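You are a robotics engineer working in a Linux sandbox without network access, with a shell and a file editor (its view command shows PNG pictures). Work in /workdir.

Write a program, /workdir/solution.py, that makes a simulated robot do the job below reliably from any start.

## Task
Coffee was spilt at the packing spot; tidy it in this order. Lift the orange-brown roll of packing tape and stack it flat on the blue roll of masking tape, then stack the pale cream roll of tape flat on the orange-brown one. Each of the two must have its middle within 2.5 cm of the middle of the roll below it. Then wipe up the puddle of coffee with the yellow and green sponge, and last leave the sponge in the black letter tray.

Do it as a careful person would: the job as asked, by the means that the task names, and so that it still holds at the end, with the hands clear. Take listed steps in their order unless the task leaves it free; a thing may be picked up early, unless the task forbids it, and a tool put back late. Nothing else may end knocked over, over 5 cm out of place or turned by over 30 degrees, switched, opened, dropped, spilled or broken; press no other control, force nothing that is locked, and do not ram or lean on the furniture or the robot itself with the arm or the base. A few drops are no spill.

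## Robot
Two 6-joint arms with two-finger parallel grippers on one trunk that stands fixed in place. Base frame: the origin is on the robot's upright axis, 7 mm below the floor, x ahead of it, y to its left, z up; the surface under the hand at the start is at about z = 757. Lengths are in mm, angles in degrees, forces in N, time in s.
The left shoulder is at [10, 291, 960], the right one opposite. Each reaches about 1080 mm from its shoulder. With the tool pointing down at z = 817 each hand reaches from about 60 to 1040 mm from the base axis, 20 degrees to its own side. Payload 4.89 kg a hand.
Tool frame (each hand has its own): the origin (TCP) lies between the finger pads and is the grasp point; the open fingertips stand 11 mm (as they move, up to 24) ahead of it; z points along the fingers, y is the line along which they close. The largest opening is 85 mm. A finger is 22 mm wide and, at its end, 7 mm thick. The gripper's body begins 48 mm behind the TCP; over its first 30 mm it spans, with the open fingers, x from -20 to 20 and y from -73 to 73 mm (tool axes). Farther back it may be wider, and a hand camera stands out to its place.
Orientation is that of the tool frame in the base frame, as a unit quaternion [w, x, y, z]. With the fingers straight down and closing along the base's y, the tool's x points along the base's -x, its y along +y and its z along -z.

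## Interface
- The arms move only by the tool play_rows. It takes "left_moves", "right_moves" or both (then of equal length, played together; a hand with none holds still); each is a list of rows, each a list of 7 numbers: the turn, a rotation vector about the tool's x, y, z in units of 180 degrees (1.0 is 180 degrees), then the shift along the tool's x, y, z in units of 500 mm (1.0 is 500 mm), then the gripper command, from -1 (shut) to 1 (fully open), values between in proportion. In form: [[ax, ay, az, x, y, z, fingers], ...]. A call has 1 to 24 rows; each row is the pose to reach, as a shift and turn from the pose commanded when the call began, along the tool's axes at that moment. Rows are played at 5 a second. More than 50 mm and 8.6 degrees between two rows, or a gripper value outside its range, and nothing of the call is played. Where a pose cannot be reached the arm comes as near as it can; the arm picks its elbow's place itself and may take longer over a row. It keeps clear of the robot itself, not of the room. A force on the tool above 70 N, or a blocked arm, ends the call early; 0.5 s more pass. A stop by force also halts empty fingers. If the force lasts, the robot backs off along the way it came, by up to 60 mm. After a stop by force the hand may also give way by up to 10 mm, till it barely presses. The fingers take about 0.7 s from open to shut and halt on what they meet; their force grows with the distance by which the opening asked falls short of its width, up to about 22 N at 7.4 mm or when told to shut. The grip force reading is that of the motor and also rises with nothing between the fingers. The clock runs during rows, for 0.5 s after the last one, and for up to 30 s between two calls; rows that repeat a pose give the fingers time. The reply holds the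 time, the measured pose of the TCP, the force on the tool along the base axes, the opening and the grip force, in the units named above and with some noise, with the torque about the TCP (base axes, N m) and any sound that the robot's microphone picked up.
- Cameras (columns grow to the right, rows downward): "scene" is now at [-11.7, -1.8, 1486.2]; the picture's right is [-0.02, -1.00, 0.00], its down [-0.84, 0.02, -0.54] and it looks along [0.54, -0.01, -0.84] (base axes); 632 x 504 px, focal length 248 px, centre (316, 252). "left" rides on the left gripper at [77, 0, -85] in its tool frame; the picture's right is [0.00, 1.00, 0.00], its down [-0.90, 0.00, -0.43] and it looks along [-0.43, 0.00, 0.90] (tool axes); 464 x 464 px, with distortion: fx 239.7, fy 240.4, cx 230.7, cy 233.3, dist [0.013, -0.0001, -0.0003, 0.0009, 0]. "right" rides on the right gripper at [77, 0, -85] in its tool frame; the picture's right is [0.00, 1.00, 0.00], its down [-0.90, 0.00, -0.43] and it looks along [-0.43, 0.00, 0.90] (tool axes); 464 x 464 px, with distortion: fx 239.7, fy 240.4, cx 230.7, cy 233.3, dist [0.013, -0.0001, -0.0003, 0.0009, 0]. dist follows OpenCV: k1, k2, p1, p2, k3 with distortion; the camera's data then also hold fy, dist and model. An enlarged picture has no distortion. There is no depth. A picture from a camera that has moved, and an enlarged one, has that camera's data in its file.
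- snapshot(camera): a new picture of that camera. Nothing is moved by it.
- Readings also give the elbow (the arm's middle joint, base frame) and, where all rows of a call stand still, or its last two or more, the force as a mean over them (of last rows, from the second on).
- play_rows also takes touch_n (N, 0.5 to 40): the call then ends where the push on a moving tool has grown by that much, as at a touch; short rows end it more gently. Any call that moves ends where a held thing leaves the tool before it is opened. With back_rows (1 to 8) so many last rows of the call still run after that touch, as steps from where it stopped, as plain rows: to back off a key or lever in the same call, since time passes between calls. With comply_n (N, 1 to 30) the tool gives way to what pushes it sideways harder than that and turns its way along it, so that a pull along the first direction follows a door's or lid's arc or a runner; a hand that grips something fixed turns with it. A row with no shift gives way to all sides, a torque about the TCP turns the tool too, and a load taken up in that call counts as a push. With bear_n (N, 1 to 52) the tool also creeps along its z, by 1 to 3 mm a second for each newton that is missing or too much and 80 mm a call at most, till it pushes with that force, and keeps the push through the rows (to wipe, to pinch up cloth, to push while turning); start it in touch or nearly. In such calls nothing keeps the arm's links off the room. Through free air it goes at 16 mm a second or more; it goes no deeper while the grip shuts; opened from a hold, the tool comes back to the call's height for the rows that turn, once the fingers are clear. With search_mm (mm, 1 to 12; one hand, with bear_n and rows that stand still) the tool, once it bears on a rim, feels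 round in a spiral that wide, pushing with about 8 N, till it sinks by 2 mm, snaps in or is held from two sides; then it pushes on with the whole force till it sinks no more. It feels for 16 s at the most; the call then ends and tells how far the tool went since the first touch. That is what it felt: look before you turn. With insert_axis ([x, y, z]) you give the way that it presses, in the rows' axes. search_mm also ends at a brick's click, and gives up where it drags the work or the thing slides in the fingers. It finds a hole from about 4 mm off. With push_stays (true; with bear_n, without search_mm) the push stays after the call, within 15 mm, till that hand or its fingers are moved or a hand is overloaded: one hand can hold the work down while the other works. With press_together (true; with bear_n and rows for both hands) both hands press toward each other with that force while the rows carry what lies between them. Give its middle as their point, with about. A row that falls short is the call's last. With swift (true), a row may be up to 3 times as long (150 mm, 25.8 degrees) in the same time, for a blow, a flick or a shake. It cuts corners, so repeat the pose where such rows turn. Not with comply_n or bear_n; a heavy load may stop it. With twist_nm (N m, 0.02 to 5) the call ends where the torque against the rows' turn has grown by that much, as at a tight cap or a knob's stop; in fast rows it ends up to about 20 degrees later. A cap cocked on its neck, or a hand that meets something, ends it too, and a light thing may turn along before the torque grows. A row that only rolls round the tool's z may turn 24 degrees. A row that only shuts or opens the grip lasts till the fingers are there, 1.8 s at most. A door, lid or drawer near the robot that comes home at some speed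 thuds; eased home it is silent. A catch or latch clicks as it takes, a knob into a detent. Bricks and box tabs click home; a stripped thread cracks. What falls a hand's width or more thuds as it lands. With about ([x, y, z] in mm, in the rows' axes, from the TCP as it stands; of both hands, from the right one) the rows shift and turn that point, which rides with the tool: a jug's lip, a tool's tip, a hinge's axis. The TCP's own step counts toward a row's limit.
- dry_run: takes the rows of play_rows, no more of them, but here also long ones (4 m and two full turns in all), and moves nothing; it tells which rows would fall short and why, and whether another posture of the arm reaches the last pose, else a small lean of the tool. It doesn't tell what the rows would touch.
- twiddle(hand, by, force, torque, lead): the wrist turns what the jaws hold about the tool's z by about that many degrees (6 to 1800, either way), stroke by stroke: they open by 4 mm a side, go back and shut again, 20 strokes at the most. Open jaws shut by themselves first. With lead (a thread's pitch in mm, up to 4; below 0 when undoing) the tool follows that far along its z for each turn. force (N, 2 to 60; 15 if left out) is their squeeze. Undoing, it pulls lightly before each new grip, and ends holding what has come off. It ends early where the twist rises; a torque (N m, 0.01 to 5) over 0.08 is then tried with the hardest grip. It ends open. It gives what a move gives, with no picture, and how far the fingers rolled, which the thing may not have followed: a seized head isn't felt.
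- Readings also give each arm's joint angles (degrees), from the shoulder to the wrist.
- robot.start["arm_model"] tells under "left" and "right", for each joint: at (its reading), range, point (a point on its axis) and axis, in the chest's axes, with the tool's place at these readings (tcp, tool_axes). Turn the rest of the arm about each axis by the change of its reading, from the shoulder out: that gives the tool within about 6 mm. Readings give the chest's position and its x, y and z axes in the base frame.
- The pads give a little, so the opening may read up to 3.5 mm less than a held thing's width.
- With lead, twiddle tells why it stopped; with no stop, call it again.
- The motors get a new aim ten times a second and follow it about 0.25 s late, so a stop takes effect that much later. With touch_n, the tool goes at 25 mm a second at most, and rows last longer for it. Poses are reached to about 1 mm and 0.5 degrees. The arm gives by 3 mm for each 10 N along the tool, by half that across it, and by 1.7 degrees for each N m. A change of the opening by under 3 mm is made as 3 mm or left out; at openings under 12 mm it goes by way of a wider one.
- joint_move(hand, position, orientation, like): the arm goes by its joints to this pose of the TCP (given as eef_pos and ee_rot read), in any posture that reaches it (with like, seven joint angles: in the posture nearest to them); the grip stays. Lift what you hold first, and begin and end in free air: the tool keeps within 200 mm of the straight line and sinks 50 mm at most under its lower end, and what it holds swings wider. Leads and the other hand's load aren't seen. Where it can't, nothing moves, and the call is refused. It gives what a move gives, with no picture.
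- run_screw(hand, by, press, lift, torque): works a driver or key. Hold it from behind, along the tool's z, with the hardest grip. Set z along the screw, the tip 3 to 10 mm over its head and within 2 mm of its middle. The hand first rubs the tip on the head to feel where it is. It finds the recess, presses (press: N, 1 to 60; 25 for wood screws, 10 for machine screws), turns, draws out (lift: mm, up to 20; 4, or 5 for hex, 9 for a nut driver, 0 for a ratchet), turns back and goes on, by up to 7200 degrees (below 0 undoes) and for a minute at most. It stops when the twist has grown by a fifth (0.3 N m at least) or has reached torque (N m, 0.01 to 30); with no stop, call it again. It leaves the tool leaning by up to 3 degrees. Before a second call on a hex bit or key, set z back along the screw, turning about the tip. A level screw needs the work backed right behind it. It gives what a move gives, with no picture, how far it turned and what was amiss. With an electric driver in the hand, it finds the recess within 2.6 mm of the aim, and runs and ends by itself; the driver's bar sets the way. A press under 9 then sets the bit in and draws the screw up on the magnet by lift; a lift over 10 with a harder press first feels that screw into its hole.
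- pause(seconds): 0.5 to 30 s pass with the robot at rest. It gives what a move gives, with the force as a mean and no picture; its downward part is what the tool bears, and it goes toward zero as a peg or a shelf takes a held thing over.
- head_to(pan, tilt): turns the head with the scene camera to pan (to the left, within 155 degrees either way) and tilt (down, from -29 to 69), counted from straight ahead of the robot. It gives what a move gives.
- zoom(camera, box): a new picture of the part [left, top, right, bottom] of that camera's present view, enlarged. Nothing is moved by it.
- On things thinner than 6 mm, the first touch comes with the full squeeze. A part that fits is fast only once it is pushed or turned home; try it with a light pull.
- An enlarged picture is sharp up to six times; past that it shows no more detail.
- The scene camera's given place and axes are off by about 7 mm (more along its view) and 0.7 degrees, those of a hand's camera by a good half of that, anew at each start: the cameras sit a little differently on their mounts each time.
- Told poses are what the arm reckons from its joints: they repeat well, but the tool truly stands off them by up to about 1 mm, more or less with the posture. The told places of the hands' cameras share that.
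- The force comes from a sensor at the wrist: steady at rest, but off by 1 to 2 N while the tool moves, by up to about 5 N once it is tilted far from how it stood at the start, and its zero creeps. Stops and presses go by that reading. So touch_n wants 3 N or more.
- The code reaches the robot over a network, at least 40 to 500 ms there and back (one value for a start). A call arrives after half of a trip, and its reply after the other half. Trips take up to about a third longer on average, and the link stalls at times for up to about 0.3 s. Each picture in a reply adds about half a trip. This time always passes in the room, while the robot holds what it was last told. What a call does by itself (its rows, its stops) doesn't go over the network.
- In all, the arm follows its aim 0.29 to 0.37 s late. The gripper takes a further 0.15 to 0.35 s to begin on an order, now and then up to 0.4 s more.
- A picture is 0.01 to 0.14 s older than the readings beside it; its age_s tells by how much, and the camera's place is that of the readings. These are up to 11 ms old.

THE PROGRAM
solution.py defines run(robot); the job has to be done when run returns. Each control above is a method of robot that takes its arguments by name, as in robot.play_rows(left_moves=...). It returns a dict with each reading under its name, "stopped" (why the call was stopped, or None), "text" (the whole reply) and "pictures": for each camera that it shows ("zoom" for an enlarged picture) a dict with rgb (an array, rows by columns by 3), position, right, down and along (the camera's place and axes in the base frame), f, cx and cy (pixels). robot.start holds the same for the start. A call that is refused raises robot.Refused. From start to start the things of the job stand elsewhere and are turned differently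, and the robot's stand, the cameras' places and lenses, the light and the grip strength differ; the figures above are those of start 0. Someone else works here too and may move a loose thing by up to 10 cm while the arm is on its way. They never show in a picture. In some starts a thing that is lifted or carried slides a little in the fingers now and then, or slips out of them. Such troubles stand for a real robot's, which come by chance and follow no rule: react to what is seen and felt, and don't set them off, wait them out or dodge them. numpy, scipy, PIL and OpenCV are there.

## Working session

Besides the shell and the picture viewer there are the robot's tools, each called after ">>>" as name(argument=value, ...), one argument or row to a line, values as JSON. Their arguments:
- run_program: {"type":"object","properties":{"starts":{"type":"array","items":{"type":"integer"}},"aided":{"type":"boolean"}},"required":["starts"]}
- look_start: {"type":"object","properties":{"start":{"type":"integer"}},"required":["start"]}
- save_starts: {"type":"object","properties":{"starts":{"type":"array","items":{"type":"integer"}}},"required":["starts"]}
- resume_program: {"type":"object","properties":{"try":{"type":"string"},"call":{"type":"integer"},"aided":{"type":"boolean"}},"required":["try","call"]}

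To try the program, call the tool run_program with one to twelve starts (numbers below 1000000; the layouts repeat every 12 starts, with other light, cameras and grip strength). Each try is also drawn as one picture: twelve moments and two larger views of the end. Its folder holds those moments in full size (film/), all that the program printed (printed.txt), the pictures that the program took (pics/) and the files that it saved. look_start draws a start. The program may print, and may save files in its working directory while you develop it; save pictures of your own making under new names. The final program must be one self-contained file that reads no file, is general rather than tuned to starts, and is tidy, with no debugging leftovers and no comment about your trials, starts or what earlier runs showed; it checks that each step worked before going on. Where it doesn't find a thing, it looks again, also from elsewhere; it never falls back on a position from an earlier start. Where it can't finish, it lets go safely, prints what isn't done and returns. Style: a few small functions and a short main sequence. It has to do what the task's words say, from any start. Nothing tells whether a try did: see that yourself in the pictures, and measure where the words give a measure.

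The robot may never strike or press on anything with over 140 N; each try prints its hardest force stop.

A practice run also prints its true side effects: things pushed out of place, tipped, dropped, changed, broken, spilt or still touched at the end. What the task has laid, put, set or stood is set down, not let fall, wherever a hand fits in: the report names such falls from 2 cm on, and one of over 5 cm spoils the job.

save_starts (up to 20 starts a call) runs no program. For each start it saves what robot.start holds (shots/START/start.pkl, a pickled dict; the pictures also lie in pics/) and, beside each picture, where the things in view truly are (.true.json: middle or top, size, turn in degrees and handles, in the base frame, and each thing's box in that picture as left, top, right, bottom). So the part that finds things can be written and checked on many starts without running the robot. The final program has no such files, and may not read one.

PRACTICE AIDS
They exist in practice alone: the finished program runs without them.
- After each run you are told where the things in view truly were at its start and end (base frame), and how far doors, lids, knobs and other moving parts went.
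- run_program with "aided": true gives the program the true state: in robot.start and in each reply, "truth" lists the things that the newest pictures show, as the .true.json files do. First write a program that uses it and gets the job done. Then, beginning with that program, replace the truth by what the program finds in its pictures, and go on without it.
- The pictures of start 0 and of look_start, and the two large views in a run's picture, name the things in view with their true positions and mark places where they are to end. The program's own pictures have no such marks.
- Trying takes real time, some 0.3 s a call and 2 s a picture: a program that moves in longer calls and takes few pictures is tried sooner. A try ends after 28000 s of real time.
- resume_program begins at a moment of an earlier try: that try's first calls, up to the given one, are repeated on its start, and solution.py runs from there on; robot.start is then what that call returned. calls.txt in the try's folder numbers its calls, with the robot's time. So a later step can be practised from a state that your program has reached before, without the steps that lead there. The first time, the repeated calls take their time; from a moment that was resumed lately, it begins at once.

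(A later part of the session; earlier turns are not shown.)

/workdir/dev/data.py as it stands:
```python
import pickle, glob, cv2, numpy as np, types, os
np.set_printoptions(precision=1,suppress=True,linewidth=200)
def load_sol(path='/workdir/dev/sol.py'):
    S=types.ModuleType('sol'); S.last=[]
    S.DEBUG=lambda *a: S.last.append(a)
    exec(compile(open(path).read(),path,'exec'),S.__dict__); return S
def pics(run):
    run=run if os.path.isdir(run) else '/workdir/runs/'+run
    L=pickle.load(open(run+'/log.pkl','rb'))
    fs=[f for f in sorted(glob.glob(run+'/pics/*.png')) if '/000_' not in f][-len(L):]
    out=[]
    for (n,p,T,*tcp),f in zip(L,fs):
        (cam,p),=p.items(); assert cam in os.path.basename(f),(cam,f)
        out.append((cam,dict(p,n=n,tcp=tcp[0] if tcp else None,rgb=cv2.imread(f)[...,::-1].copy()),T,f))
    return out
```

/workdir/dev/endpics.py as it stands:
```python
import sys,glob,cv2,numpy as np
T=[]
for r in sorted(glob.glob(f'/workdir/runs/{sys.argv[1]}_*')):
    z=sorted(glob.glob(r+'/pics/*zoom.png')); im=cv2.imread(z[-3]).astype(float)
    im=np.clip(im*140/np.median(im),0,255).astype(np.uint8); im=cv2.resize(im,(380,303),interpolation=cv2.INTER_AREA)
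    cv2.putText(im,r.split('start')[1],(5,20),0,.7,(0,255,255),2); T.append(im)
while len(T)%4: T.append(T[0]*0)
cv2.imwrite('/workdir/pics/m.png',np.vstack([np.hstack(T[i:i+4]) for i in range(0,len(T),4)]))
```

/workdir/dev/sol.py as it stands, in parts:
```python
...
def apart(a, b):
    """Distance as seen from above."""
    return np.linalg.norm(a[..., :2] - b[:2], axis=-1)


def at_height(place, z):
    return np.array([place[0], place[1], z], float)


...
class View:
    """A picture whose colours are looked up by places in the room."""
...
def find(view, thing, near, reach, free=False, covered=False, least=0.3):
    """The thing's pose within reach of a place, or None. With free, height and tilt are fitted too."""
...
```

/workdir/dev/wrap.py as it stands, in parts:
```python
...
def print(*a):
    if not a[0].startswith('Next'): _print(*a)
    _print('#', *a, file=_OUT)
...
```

>>> run_program(
  starts=[20719,300000,311101,322202,333303,344404,355505,366606,388808,399909,411010,422111],
)

```text
start 20719: the program ran to its end; ended at 228 s after 108 calls; force stops 0; side effects: none; picture: runs/018_start20719/film.png
truly, at the start (base frame, mm): roll of packing tape middle [516.0, -99.0, 778.0], turned -13.0 degrees; masking tape middle [767.0, 17.0, 766.0], turned -55.0 degrees; roll of packing tape middle [591.0, 75.0, 778.0], turned 162.0 degrees; sponge middle [656.0, -189.0, 770.0]; docket tray middle [559.0, 350.0, 786.0], turned 5.0 degrees; docket middle [648.0, -365.0, 754.0], turned -81.0 degrees; 10 by 8 by 4 cm soft parcel middle [818.0, 310.0, 772.0], turned -49.0 degrees; 13 by 6 by 4 cm bundled parcel middle [731.0, 455.0, 776.0], turned -57.0 degrees; 9 by 9 by 4 cm bundled parcel middle [874.0, 232.0, 779.0],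 turned -8.0 degrees; rubber stamp middle [857.0, -346.0, 792.0], turned -85.0 degrees; 9 by 7 by 4 cm soft parcel middle [894.0, 379.0, 787.0], turned -18.0 degrees; docket middle [663.0, -525.0, 754.0], turned -88.0 degrees; 15 by 10 by 3 cm soft parcel middle [917.0, 308.0, 769.0], turned -75.0 degrees; 10 by 6 by 3 cm soft parcel middle [906.0, 135.0, 768.0], turned -19.0 degrees; 11 by 7 by 5 cm bundled parcel middle [788.0, 526.0, 782.0], turned -138.0 degrees; 11 by 7 by 3 cm soft parcel middle [834.0, 491.0, 767.0], turned -128.0 degrees
truly, at the end (base frame, mm): roll of packing tape middle [765.0, 17.0, 803.0], turned -43.0 degrees; masking tape middle [767.0, 17.0, 766.0], turned -55.0 degrees; roll of packing tape middle [764.0, 17.0, 851.0], turned 89.0 degrees; sponge middle [541.0, 319.0, 774.0]; docket tray middle [559.0, 350.0, 786.0], turned 5.0 degrees; docket middle [663.0, -525.0, 754.0], turned -88.0 degrees; marker pen middle [646.0, -677.0, 763.0], turned -10.0 degrees; docket middle [648.0, -365.0, 754.0], turned -81.0 degrees; marker pen middle [661.0, -735.0, 763.0], turned 11.0 degrees; 13 by 6 by 4 cm bundled parcel middle [731.0, 455.0, 776.0], turned -57.0 degrees
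truly, parts that move: top drawer slides from 0 (shut) to 315 (open) mm: 0 at the start, 0 to 0 on the way, 0 at the end
Next: stack the orange-brown roll on the blue one
Next: stack the cream roll on the orange-brown one
Setback: the cream roll is no longer where it was
Next: stack the cream roll on the orange-brown one
Next: wipe up the coffee
Next: leave the sponge in the tray
All done.

start 300000: the program ran to its end; ended at 188 s after 97 calls; force stops 0; side effects: none; picture: runs/018_start300000/film.png
truly, at the start (base frame, mm): roll of packing tape middle [540.0, -152.0, 767.0], turned -101.0 degrees; masking tape middle [785.0, -135.0, 756.0], turned 45.0 degrees; roll of packing tape middle [576.0, -8.0, 767.0], turned 69.0 degrees; sponge middle [514.0, -373.0, 760.0]; docket tray middle [638.0, 267.0, 776.0], turned -3.0 degrees; docket middle [626.0, -454.0, 744.0], turned -89.0 degrees; 10 by 8 by 4 cm soft parcel middle [889.0, 191.0, 761.0], turned -57.0 degrees; 13 by 6 by 4 cm bundled parcel middle [823.0, 346.0, 765.0], turned -65.0 degrees; 9 by 9 by 4 cm bundled parcel middle [933.0, 106.0, 769.0], turned -16.0 degrees; rubber stamp middle [835.0, -464.0, 781.0], turned -93.0 degrees; docket middle [617.0, -613.0, 744.0], turned -96.0 degrees; 9 by 7 by 4 cm soft parcel middle [973.0, 249.0, 777.0], turned -26.0 degrees; 11 by 7 by 5 cm bundled parcel middle [889.0, 409.0, 772.0], turned -146.0 degrees; 15 by 10 by 3 cm soft parcel middle [987.0, 175.0, 758.0], turned -83.0 degrees; 11 by 7 by 3 cm soft parcel middle [930.0, 368.0, 756.0], turned -136.0 degrees; 10 by 6 by 3 cm soft parcel middle [951.0, 6.0, 757.0], turned -27.0 degrees
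truly, at the end (base frame, mm): roll of packing tape middle [785.0, -135.0, 792.0], turned -131.0 degrees; masking tape middle [785.0, -135.0, 756.0], turned 45.0 degrees; roll of packing tape middle [784.0, -136.0, 840.0], turned 25.0 degrees; sponge middle [639.0, 249.0, 764.0]; docket tray middle [638.0, 267.0, 776.0], turned -3.0 degrees; docket middle [617.0, -613.0, 744.0], turned -96.0 degrees; docket middle [626.0, -454.0, 744.0], turned -89.0 degrees; marker pen middle [580.0, -762.0, 753.0], turned -18.0 degrees; marker pen middle [587.0, -822.0, 753.0], turned 3.0 degrees
truly, parts that move: top drawer slides from 0 (shut) to 315 (open) mm: 0 at the start, 0 to 0 on the way, 0 at the end
Next: stack the orange-brown roll on the blue one
Next: stack the cream roll on the orange-brown one
Next: wipe up the coffee
Next: leave the sponge in the tray
All done.

start 311101: the program ran to its end; ended at 229 s after 107 calls; force stops 0; side effects: none; picture: runs/018_start311101/film.png
truly, at the start (base frame, mm): roll of packing tape middle [599.0, -113.0, 768.0], turned 166.0 degrees; masking tape middle [821.0, -79.0, 756.0], turned 179.0 degrees; roll of packing tape middle [643.0, 48.0, 768.0], turned 8.0 degrees; sponge middle [755.0, -393.0, 760.0]; docket tray middle [625.0, 332.0, 776.0], turned 1.0 degrees; docket middle [667.0, -387.0, 744.0], turned -85.0 degrees; 10 by 8 by 4 cm soft parcel middle [881.0, 275.0, 762.0], turned -53.0 degrees; 13 by 6 by 4 cm bundled parcel middle [803.0, 425.0, 766.0], turned -61.0 degrees; 9 by 9 by 4 cm bundled parcel middle [931.0, 194.0, 769.0], turned -12.0 degrees; docket middle [671.0, -547.0, 744.0], turned -92.0 degrees; rubber stamp middle [877.0, -382.0, 782.0], turned -89.0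 degrees; 9 by 7 by 4 cm soft parcel middle [961.0, 340.0, 777.0], turned -21.0 degrees; 10 by 6 by 3 cm soft parcel middle [957.0, 95.0, 758.0], turned -23.0 degrees; 15 by 10 by 3 cm soft parcel middle [980.0, 267.0, 759.0], turned -79.0 degrees; 11 by 7 by 5 cm bundled parcel middle [864.0, 493.0, 772.0], turned -142.0 degrees; 11 by 7 by 3 cm soft parcel middle [909.0, 455.0, 757.0], turned -131.0 degrees
truly, at the end (base frame, mm): roll of packing tape middle [820.0, -78.0, 793.0], turned 138.0 degrees; masking tape middle [821.0, -79.0, 756.0], turned 179.0 degrees; roll of packing tape middle [819.0, -77.0, 841.0], turned -19.0 degrees; sponge middle [592.0, 286.0, 764.0]; docket tray middle [625.0, 332.0, 776.0], turned 1.0 degrees; docket middle [671.0, -547.0, 744.0], turned -92.0 degrees; marker pen middle [644.0, -698.0, 753.0], turned -14.0 degrees; docket middle [667.0, -387.0, 744.0], turned -85.0 degrees; marker pen middle [656.0, -758.0, 753.0], turned 7.0 degrees
truly, parts that move: top drawer slides from 0 (shut) to 315 (open) mm: 0 at the start, 0 to 0 on the way, 0 at the end; stapler arm turns from 0 (shut) to 9 (open) degrees: -0 at the start, -0 to -0 on the way, -0 at the end; second drawer slides from 0 (shut) to 315 (open) mm: 0 at the start, 0 to 0 on the way, 0 at the end
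Next: stack the orange-brown roll on the blue one
Setback: the orange-brown roll is no longer where it was
Next: stack the orange-brown roll on the blue one
Next: stack the cream roll on the orange-brown one
Next: wipe up the coffee
Next: leave the sponge in the tray
All done.

start 322202: the program ran to its end; ended at 223 s after 98 calls; force stops 0; side effects: none; picture: runs/018_start322202/film.png
truly, at the start (base frame, mm): roll of packing tape middle [542.0, -242.0, 780.0], turned -30.0 degrees; masking tape middle [774.0, -109.0, 768.0], turned -136.0 degrees; roll of packing tape middle [518.0, -53.0, 780.0], turned -106.0 degrees; sponge middle [463.0, -380.0, 772.0]; docket tray middle [533.0, 266.0, 788.0], turned 3.0 degrees; docket middle [592.0, -452.0, 756.0], turned -83.0 degrees; rubber stamp middle [802.0, -442.0, 794.0], turned -87.0 degrees; docket middle [599.0, -612.0, 756.0], turned -90.0 degrees; ink pad middle [837.0, -570.0, 764.0], turned -87.0 degrees; 10 by 8 by 4 cm soft parcel middle [791.0, 215.0, 774.0], turned -52.0 degrees; 9 by 9 by 4 cm bundled parcel middle [843.0, 135.0, 781.0], turned -10.0 degrees; 10 by 6 by 3 cm soft parcel middle [871.0, 37.0, 770.0], turned -22.0 degrees
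truly, at the end (base frame, mm): roll of packing tape middle [773.0, -108.0, 805.0], turned -59.0 degrees; masking tape middle [774.0, -109.0, 768.0], turned -136.0 degrees; roll of packing tape middle [773.0, -108.0, 853.0], turned -136.0 degrees; sponge middle [533.0, 266.0, 776.0]; docket tray middle [533.0, 266.0, 788.0], turned 3.0 degrees; docket middle [599.0, -612.0, 756.0], turned -90.0 degrees; docket middle [592.0, -452.0, 756.0], turned -83.0 degrees; marker pen middle [576.0, -763.0, 765.0], turned -12.0 degrees; marker pen middle [589.0, -822.0, 765.0], turned 9.0 degrees; 10 by 3 by 7 cm boxed parcel middle [743.0, 494.0, 788.0], turned -157.0 degrees
truly, parts that move: top drawer slides from 0 (shut) to 315 (open) mm: 0 at the start, 0 to 0 on the way, 0 at the end; second drawer slides from 0 (shut) to 315 (open) mm: 0 at the start, 0 to 0 on the way, 0 at the end
Next: stack the orange-brown roll on the blue one
Next: stack the cream roll on the orange-brown one
Next: wipe up the coffee
Next: leave the sponge in the tray
All done.

start 333303: the program ran to its end; ended at 224 s after 108 calls; force stops 0; side effects: none; picture: runs/018_start333303/film.png
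truly, at the start (base frame, mm): roll of packing tape middle [495.0, -90.0, 772.0], turned 47.0 degrees; masking tape middle [703.0, 77.0, 760.0], turned -176.0 degrees; roll of packing tape middle [519.0, 55.0, 772.0], turned 175.0 degrees; sponge middle [538.0, -258.0, 764.0]; docket tray middle [541.0, 402.0, 780.0], turned -176.0 degrees; docket middle [597.0, -396.0, 748.0], turned -85.0 degrees; 10 by 8 by 4 cm soft parcel middle [820.0, 263.0, 766.0], turned -54.0 degrees; rubber stamp middle [807.0, -394.0, 786.0], turned -89.0 degrees; 13 by 6 by 4 cm bundled parcel middle [744.0, 414.0, 770.0], turned -61.0 degrees; 9 by 9 by 4 cm bundled parcel middle [869.0, 181.0, 774.0], turned -12.0 degrees; docket middle [599.0, -556.0, 748.0], turned -92.0 degrees; 9 by 7 by 4 cm soft parcel middle [901.0, 327.0, 781.0], turned -22.0 degrees; 10 by 6 by 3 cm soft parcel middle [894.0, 82.0, 762.0], turned -24.0 degrees; 15 by 10 by 3 cm soft parcel middle [919.0, 254.0, 763.0], turned -79.0 degrees
truly, at the end (base frame, mm): roll of packing tape middle [702.0, 77.0, 797.0], turned 16.0 degrees; masking tape middle [703.0, 77.0, 760.0], turned -176.0 degrees; roll of packing tape middle [701.0, 77.0, 845.0], turned 116.0 degrees; sponge middle [524.0, 334.0, 768.0]; docket tray middle [541.0, 402.0, 781.0], turned -176.0 degrees; docket middle [599.0, -556.0, 748.0], turned -92.0 degrees; marker pen middle [571.0, -707.0, 757.0], turned -14.0 degrees; docket middle [597.0, -396.0, 748.0], turned -85.0 degrees; marker pen middle [581.0, -767.0, 757.0], turned 7.0 degrees; stapler arm middle [634.0, -846.0, 789.0], turned to -0.0 degrees (shut 0.0, open 9.0)
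truly, parts that move: stapler arm turns from 0 (shut) to 9 (open) degrees: -0 at the start, -0 to -0 on the way, -0 at the end; top drawer slides from 0 (shut) to 315 (open) mm: 0 at the start, 0 to 0 on the way, 0 at the end
Next: stack the orange-brown roll on the blue one
Setback: the orange-brown roll is no longer where it was
Next: stack the orange-brown roll on the blue one
Next: stack the cream roll on the orange-brown one
Next: wipe up the coffee
Next: leave the sponge in the tray
All done.

start 344404: the program ran to its end; ended at 184 s after 97 calls; force stops 0; side effects: none; picture: runs/018_start344404/film.png
truly, at the start (base frame, mm): roll of packing tape middle [651.0, -182.0, 772.0], turned 104.0 degrees; masking tape middle [849.0, -136.0, 761.0], turned 108.0 degrees; roll of packing tape middle [668.0, -6.0, 772.0], turned -97.0 degrees; sponge middle [617.0, -324.0, 765.0]; docket tray middle [629.0, 248.0, 781.0], turned 2.0 degrees; docket middle [684.0, -471.0, 748.0], turned -84.0 degrees; docket middle [690.0, -630.0, 748.0], turned -91.0 degrees; 13 by 6 by 4 cm bundled parcel middle [806.0, 344.0, 770.0], turned -60.0 degrees
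truly, at the end (base frame, mm): roll of packing tape middle [849.0, -134.0, 797.0], turned 75.0 degrees; masking tape middle [849.0, -136.0, 761.0], turned 108.0 degrees; roll of packing tape middle [849.0, -133.0, 845.0], turned -126.0 degrees; sponge middle [636.0, 246.0, 769.0]; docket tray middle [629.0, 248.0, 781.0], turned 2.0 degrees; docket middle [684.0, -471.0, 748.0], turned -84.0 degrees; docket middle [690.0, -630.0, 748.0], turned -91.0 degrees; marker pen middle [666.0, -782.0, 757.0], turned -13.0 degrees
truly, parts that move: top drawer slides from 0 (shut) to 315 (open) mm: 0 at the start, 0 to 0 on the way, 0 at the end
Next: stack the orange-brown roll on the blue one
Next: stack the cream roll on the orange-brown one
Next: wipe up the coffee
Next: leave the sponge in the tray
All done.

start 355505: the program ran to its end; ended at 180 s after 96 calls; force stops 0; side effects: none; picture: runs/018_start355505/film.png
truly, at the start (base frame, mm): roll of packing tape middle [666.0, -139.0, 775.0], turned 171.0 degrees; masking tape middle [799.0, -73.0, 764.0], turned -79.0 degrees; roll of packing tape middle [543.0, -4.0, 775.0], turned 179.0 degrees; sponge middle [727.0, -280.0, 767.0]; docket tray middle [592.0, 294.0, 784.0], turned 7.0 degrees; docket middle [704.0, -418.0, 751.0], turned -79.0 degrees; docket middle [723.0, -576.0, 751.0], turned -86.0 degrees; rubber stamp middle [912.0, -392.0, 789.0], turned -83.0 degrees; 10 by 8 by 4 cm soft parcel middle [853.0, 262.0, 769.0], turned -48.0 degrees
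truly, at the end (base frame, mm): roll of packing tape middle [797.0, -72.0, 800.0], turned 141.0 degrees; masking tape middle [799.0, -73.0, 764.0], turned -79.0 degrees; roll of packing tape middle [796.0, -71.0, 848.0], turned 135.0 degrees; sponge middle [593.0, 287.0, 771.0]; docket tray middle [592.0, 294.0, 784.0], turned 7.0 degrees; docket middle [723.0, -576.0, 751.0], turned -86.0 degrees; docket middle [704.0, -418.0, 751.0], turned -79.0 degrees; marker pen middle [711.0, -729.0, 760.0], turned -8.0 degrees
truly, parts that move: top drawer slides from 0 (shut) to 315 (open) mm: 0 at the start, 0 to 0 on the way, 0 at the end
Next: stack the orange-brown roll on the blue one
Next: stack the cream roll on the orange-brown one
Next: wipe up the coffee
Next: leave the sponge in the tray
All done.

start 366606: the program ran to its end; ended at 192 s after 97 calls; force stops 0; side effects: none; picture: runs/018_start366606/film.png
truly, at the start (base frame, mm): roll of packing tape middle [665.0, -115.0, 776.0], turned 9.0 degrees; masking tape middle [854.0, -73.0, 764.0], turned -144.0 degrees; roll of packing tape middle [589.0, 18.0, 776.0], turned 167.0 degrees; sponge middle [580.0, -301.0, 768.0]; docket tray middle [613.0, 304.0, 784.0], turned 5.0 degrees; docket middle [698.0, -411.0, 752.0], turned -81.0 degrees; docket middle [712.0, -571.0, 752.0], turned -88.0 degrees; rubber stamp middle [908.0, -394.0, 790.0], turned -85.0 degrees
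truly, at the end (base frame, mm): roll of packing tape middle [853.0, -74.0, 801.0], turned -21.0 degrees; masking tape middle [854.0, -73.0, 764.0], turned -144.0 degrees; roll of packing tape middle [853.0, -74.0, 849.0], turned 123.0 degrees; sponge middle [599.0, 277.0, 772.0]; docket tray middle [613.0, 304.0, 784.0], turned 5.0 degrees; docket middle [712.0, -571.0, 752.0], turned -88.0 degrees; docket middle [698.0, -411.0, 752.0], turned -81.0 degrees; marker pen middle [695.0, -723.0, 761.0], turned -10.0 degrees
truly, parts that move: top drawer slides from 0 (shut) to 315 (open) mm: 0 at the start, 0 to 0 on the way, 0 at the end
Next: stack the orange-brown roll on the blue one
Next: stack the cream roll on the orange-brown one
Next: wipe up the coffee
Next: leave the sponge in the tray
All done.

start 388808: the program ran to its end; ended at 193 s after 96 calls; force stops 0; side effects: none; picture: runs/018_start388808/film.png
truly, at the start (base frame, mm): roll of packing tape middle [592.0, -237.0, 780.0], turned -94.0 degrees; masking tape middle [766.0, -217.0, 769.0], turned 67.0 degrees; roll of packing tape middle [505.0, -44.0, 780.0], turned -2.0 degrees; sponge middle [633.0, -401.0, 773.0]; docket tray middle [590.0, 226.0, 789.0], turned 173.0 degrees; docket middle [580.0, -528.0, 757.0], turned -91.0 degrees; rubber stamp middle [789.0, -545.0, 794.0], turned -95.0 degrees; docket middle [567.0, -687.0, 757.0], turned -98.0 degrees; ink pad middle [809.0, -677.0, 765.0], turned -95.0 degrees; 10 by 8 by 4 cm soft parcel middle [861.0, 109.0, 774.0], turned -59.0 degrees; 13 by 6 by 4 cm bundled parcel middle [799.0, 266.0, 778.0], turned -66.0 degrees
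truly, at the end (base frame, mm): roll of packing tape middle [765.0, -216.0, 805.0], turned -130.0 degrees; masking tape middle [766.0, -217.0, 769.0], turned 67.0 degrees; roll of packing tape middle [764.0, -217.0, 853.0], turned -45.0 degrees; sponge middle [594.0, 211.0, 777.0]; docket tray middle [590.0, 226.0, 789.0], turned 173.0 degrees; docket middle [580.0, -528.0, 757.0], turned -91.0 degrees; docket middle [567.0, -687.0, 757.0], turned -98.0 degrees; marker pen middle [526.0, -835.0, 766.0], turned -20.0 degrees; rubber stamp middle [789.0, -545.0, 794.0], turned -95.0 degrees
truly, parts that move: top drawer slides from 0 (shut) to 315 (open) mm: 0 at the start, 0 to 0 on the way, 0 at the end
Next: stack the orange-brown roll on the blue one
Next: stack the cream roll on the orange-brown one
Next: wipe up the coffee
Next: leave the sponge in the tray
All done.

start 399909: the program ran to its end; ended at 203 s after 98 calls; force stops 0; side effects: none; picture: runs/018_start399909/film.png
truly, at the start (base frame, mm): roll of packing tape middle [556.0, -69.0, 780.0], turned 146.0 degrees; masking tape middle [754.0, 76.0, 769.0], turned -175.0 degrees; roll of packing tape middle [552.0, 73.0, 780.0], turned -86.0 degrees; sponge middle [671.0, -223.0, 772.0]; docket tray middle [588.0, 355.0, 789.0], turned 5.0 degrees; 10 by 8 by 4 cm soft parcel middle [847.0, 312.0, 774.0], turned -50.0 degrees; docket middle [671.0, -361.0, 756.0], turned -81.0 degrees; 9 by 9 by 4 cm bundled parcel middle [902.0, 234.0, 782.0], turned -8.0 degrees; 13 by 6 by 4 cm bundled parcel middle [761.0, 458.0, 778.0], turned -57.0 degrees; 10 by 6 by 3 cm soft parcel middle [934.0, 137.0, 770.0], turned -20.0 degrees; 9 by 7 by 4 cm soft parcel middle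 [923.0, 382.0, 789.0], turned -18.0 degrees; 15 by 10 by 3 cm soft parcel middle [946.0, 310.0, 771.0], turned -75.0 degrees; 11 by 7 by 5 cm bundled parcel middle [818.0, 529.0, 785.0], turned -138.0 degrees; 11 by 7 by 3 cm soft parcel middle [865.0, 493.0, 769.0], turned -128.0 degrees; rubber stamp middle [881.0, -344.0, 794.0], turned -85.0 degrees; docket middle [684.0, -520.0, 756.0], turned -88.0 degrees
truly, at the end (base frame, mm): roll of packing tape middle [753.0, 77.0, 805.0], turned 106.0 degrees; masking tape middle [754.0, 76.0, 769.0], turned -175.0 degrees; roll of packing tape middle [752.0, 78.0, 853.0], turned -131.0 degrees; sponge middle [559.0, 304.0, 776.0]; docket tray middle [588.0, 355.0, 789.0], turned 5.0 degrees; docket middle [684.0, -520.0, 756.0], turned -88.0 degrees; marker pen middle [667.0, -672.0, 765.0], turned -10.0 degrees; docket middle [671.0, -361.0, 756.0], turned -81.0 degrees; marker pen middle [681.0, -731.0, 765.0], turned 11.0 degrees
truly, parts that move: top drawer slides from 0 (shut) to 315 (open) mm: 0 at the start, 0 to 0 on the way, 0 at the end
Next: stack the orange-brown roll on the blue one
Next: stack the cream roll on the orange-brown one
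Next: wipe up the coffee
Next: leave the sponge in the tray
All done.

start 411010: the program ran to its end; ended at 191 s after 98 calls; force stops 0; side effects: none; picture: runs/018_start411010/film.png
truly, at the start (base frame, mm): roll of packing tape middle [581.0, -136.0, 768.0], turned 173.0 degrees; masking tape middle [871.0, -84.0, 756.0], turned -165.0 degrees; roll of packing tape middle [562.0, 18.0, 768.0], turned 97.0 degrees; sponge middle [807.0, -355.0, 760.0]; docket tray middle [580.0, 367.0, 776.0], turned -172.0 degrees; docket middle [695.0, -408.0, 744.0], turned -81.0 degrees; rubber stamp middle [904.0, -391.0, 782.0], turned -85.0 degrees; docket middle [707.0, -567.0, 744.0], turned -88.0 degrees; 13 by 6 by 4 cm bundled parcel middle [786.0, 411.0, 766.0], turned -57.0 degrees; 10 by 8 by 4 cm soft parcel middle [871.0, 266.0, 762.0], turned -50.0 degrees
truly, at the end (base frame, mm): roll of packing tape middle [871.0, -83.0, 793.0], turned 144.0 degrees; masking tape middle [871.0, -84.0, 756.0], turned -165.0 degrees; roll of packing tape middle [870.0, -83.0, 841.0], turned 53.0 degrees; sponge middle [558.0, 303.0, 764.0]; docket tray middle [580.0, 367.0, 776.0], turned -172.0 degrees; docket middle [707.0, -567.0, 744.0], turned -88.0 degrees; docket middle [695.0, -408.0, 744.0], turned -81.0 degrees; marker pen middle [689.0, -719.0, 753.0], turned -10.0 degrees
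truly, parts that move: top drawer slides from 0 (shut) to 315 (open) mm: 0 at the start, 0 to 0 on the way, 0 at the end; stapler arm turns from 0 (shut) to 9 (open) degrees: -0 at the start, -0 to -0 on the way, -0 at the end; second drawer slides from 0 (shut) to 315 (open) mm: 0 at the start, 0 to 0 on the way, 0 at the end
Next: stack the orange-brown roll on the blue one
Next: stack the cream roll on the orange-brown one
Next: wipe up the coffee
Next: leave the sponge in the tray
All done.

start 422111: the program ran to its end; ended at 211 s after 96 calls; force stops 0; side effects: none; picture: runs/018_start422111/film.png
truly, at the start (base frame, mm): roll of packing tape middle [551.0, -156.0, 768.0], turned 93.0 degrees; masking tape middle [716.0, -79.0, 756.0], turned -93.0 degrees; roll of packing tape middle [484.0, -10.0, 768.0], turned 69.0 degrees; sponge middle [602.0, -300.0, 760.0]; docket tray middle [527.0, 273.0, 776.0], turned 4.0 degrees; docket middle [603.0, -444.0, 744.0], turned -82.0 degrees; rubber stamp middle [813.0, -429.0, 782.0], turned -86.0 degrees; docket middle [614.0, -603.0, 744.0], turned -89.0 degrees; 13 by 6 by 4 cm bundled parcel middle [701.0, 374.0, 766.0], turned -58.0 degrees; 10 by 8 by 4 cm soft parcel middle [786.0, 228.0, 762.0], turned -50.0 degrees; ink pad middle [851.0, -557.0, 752.0], turned -86.0 degrees; 9 by 9 by 4 cm bundled parcel middle [840.0, 149.0, 769.0], turned -9.0 degrees
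truly, at the end (base frame, mm): roll of packing tape middle [714.0, -78.0, 793.0], turned 64.0 degrees; masking tape middle [716.0, -79.0, 756.0], turned -93.0 degrees; roll of packing tape middle [714.0, -78.0, 841.0], turned -5.0 degrees; sponge middle [524.0, 275.0, 764.0]; docket tray middle [527.0, 273.0, 776.0], turned 4.0 degrees; docket middle [614.0, -603.0, 744.0], turned -89.0 degrees; docket middle [603.0, -444.0, 744.0], turned -82.0 degrees; marker pen middle [595.0, -755.0, 753.0], turned -11.0 degrees; marker pen middle [609.0, -814.0, 753.0], turned 10.0 degrees; 10 by 3 by 7 cm boxed parcel middle [732.0, 505.0, 776.0], turned -156.0 degrees
truly, parts that move: top drawer slides from 0 (shut) to 315 (open) mm: 0 at the start, 0 to 0 on the way, 0 at the end
Next: stack the orange-brown roll on the blue one
Next: stack the cream roll on the orange-brown one
Next: wipe up the coffee
Next: leave the sponge in the tray
All done.
```

```bash
cd /workdir; python dev/endpics.py 018; cp pics/m.png pics/m2.png; python - <<'EOF'
import sys,json; sys.path.insert(0,'/workdir/dev')
from data import *
S=load_sol(); T=[]
for r,th in(('20719',S.CREAM),('311101',S.ORANGE),('333303',S.ORANGE)):
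    seen=[]
    for f in sorted(glob.glob(f'runs/018_start{r}/pics/*zoom.png')):
        p=json.load(open(f[:-3]+'json'))
        p={k:np.array(v) if isinstance(v,list) else v for k,v in p.items()}
        if p['f']>400: continue
        p['rgb']=cv2.imread(f)[...,::-1]; q=S.find(S.View(p),th,S.at_height(S.WORK_AREA,798),S.WORK_SIZE)
        if q is not None and (not seen or S.apart(q,seen[-1][1])>5): seen.append((f,q))
    print(r,[(f[-12:],q[:2]) for f,q in seen[:2]],'moved',S.apart(seen[0][1],seen[1][1]).round())
    T.append(np.vstack([cv2.resize(cv2.imread(f)[170:340,160:480],None,fx=1.4,fy=1.4) for f,q in seen[:2]]))
cv2.imwrite('pics/m.png',np.hstack(T))
EOF
cmp solution.py dev/sol.py && echo same
```

```text
20719 [('006_zoom.png', array([597.5,  82.6])), ('069_zoom.png', array([526.6,  68.7]))] moved 72.0
311101 [('006_zoom.png', array([ 603.4, -109.3])), ('042_zoom.png', array([656.2, -66.9]))] moved 68.0
333303 [('006_zoom.png', array([505.9, -81.8])), ('041_zoom.png', array([589. , -76.8]))] moved 83.0
same
```

View /workdir/pics/m2.png

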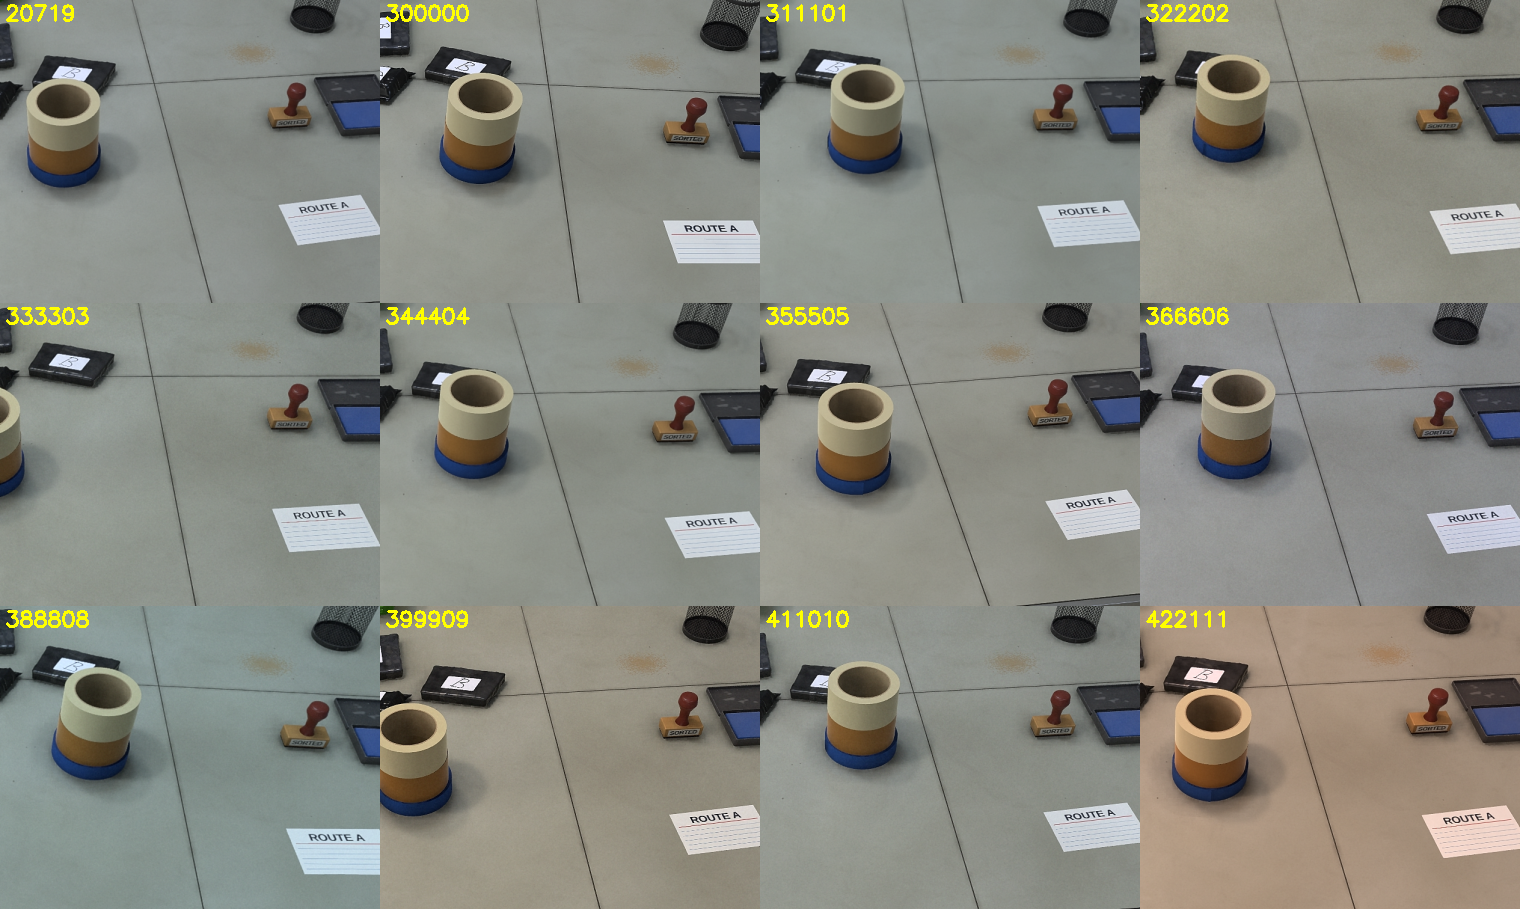

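View /workdir/pics/m.png

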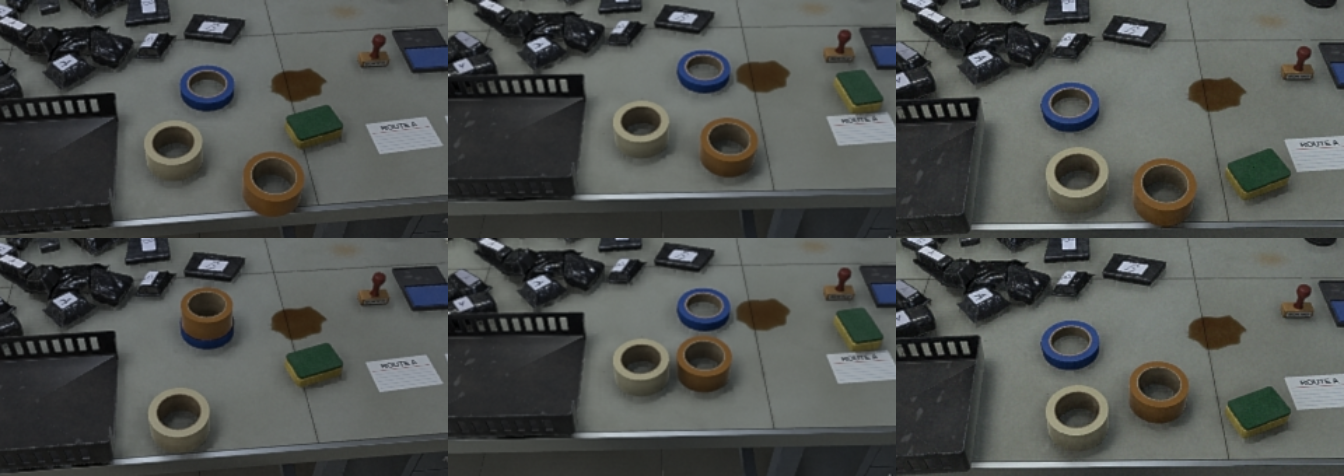

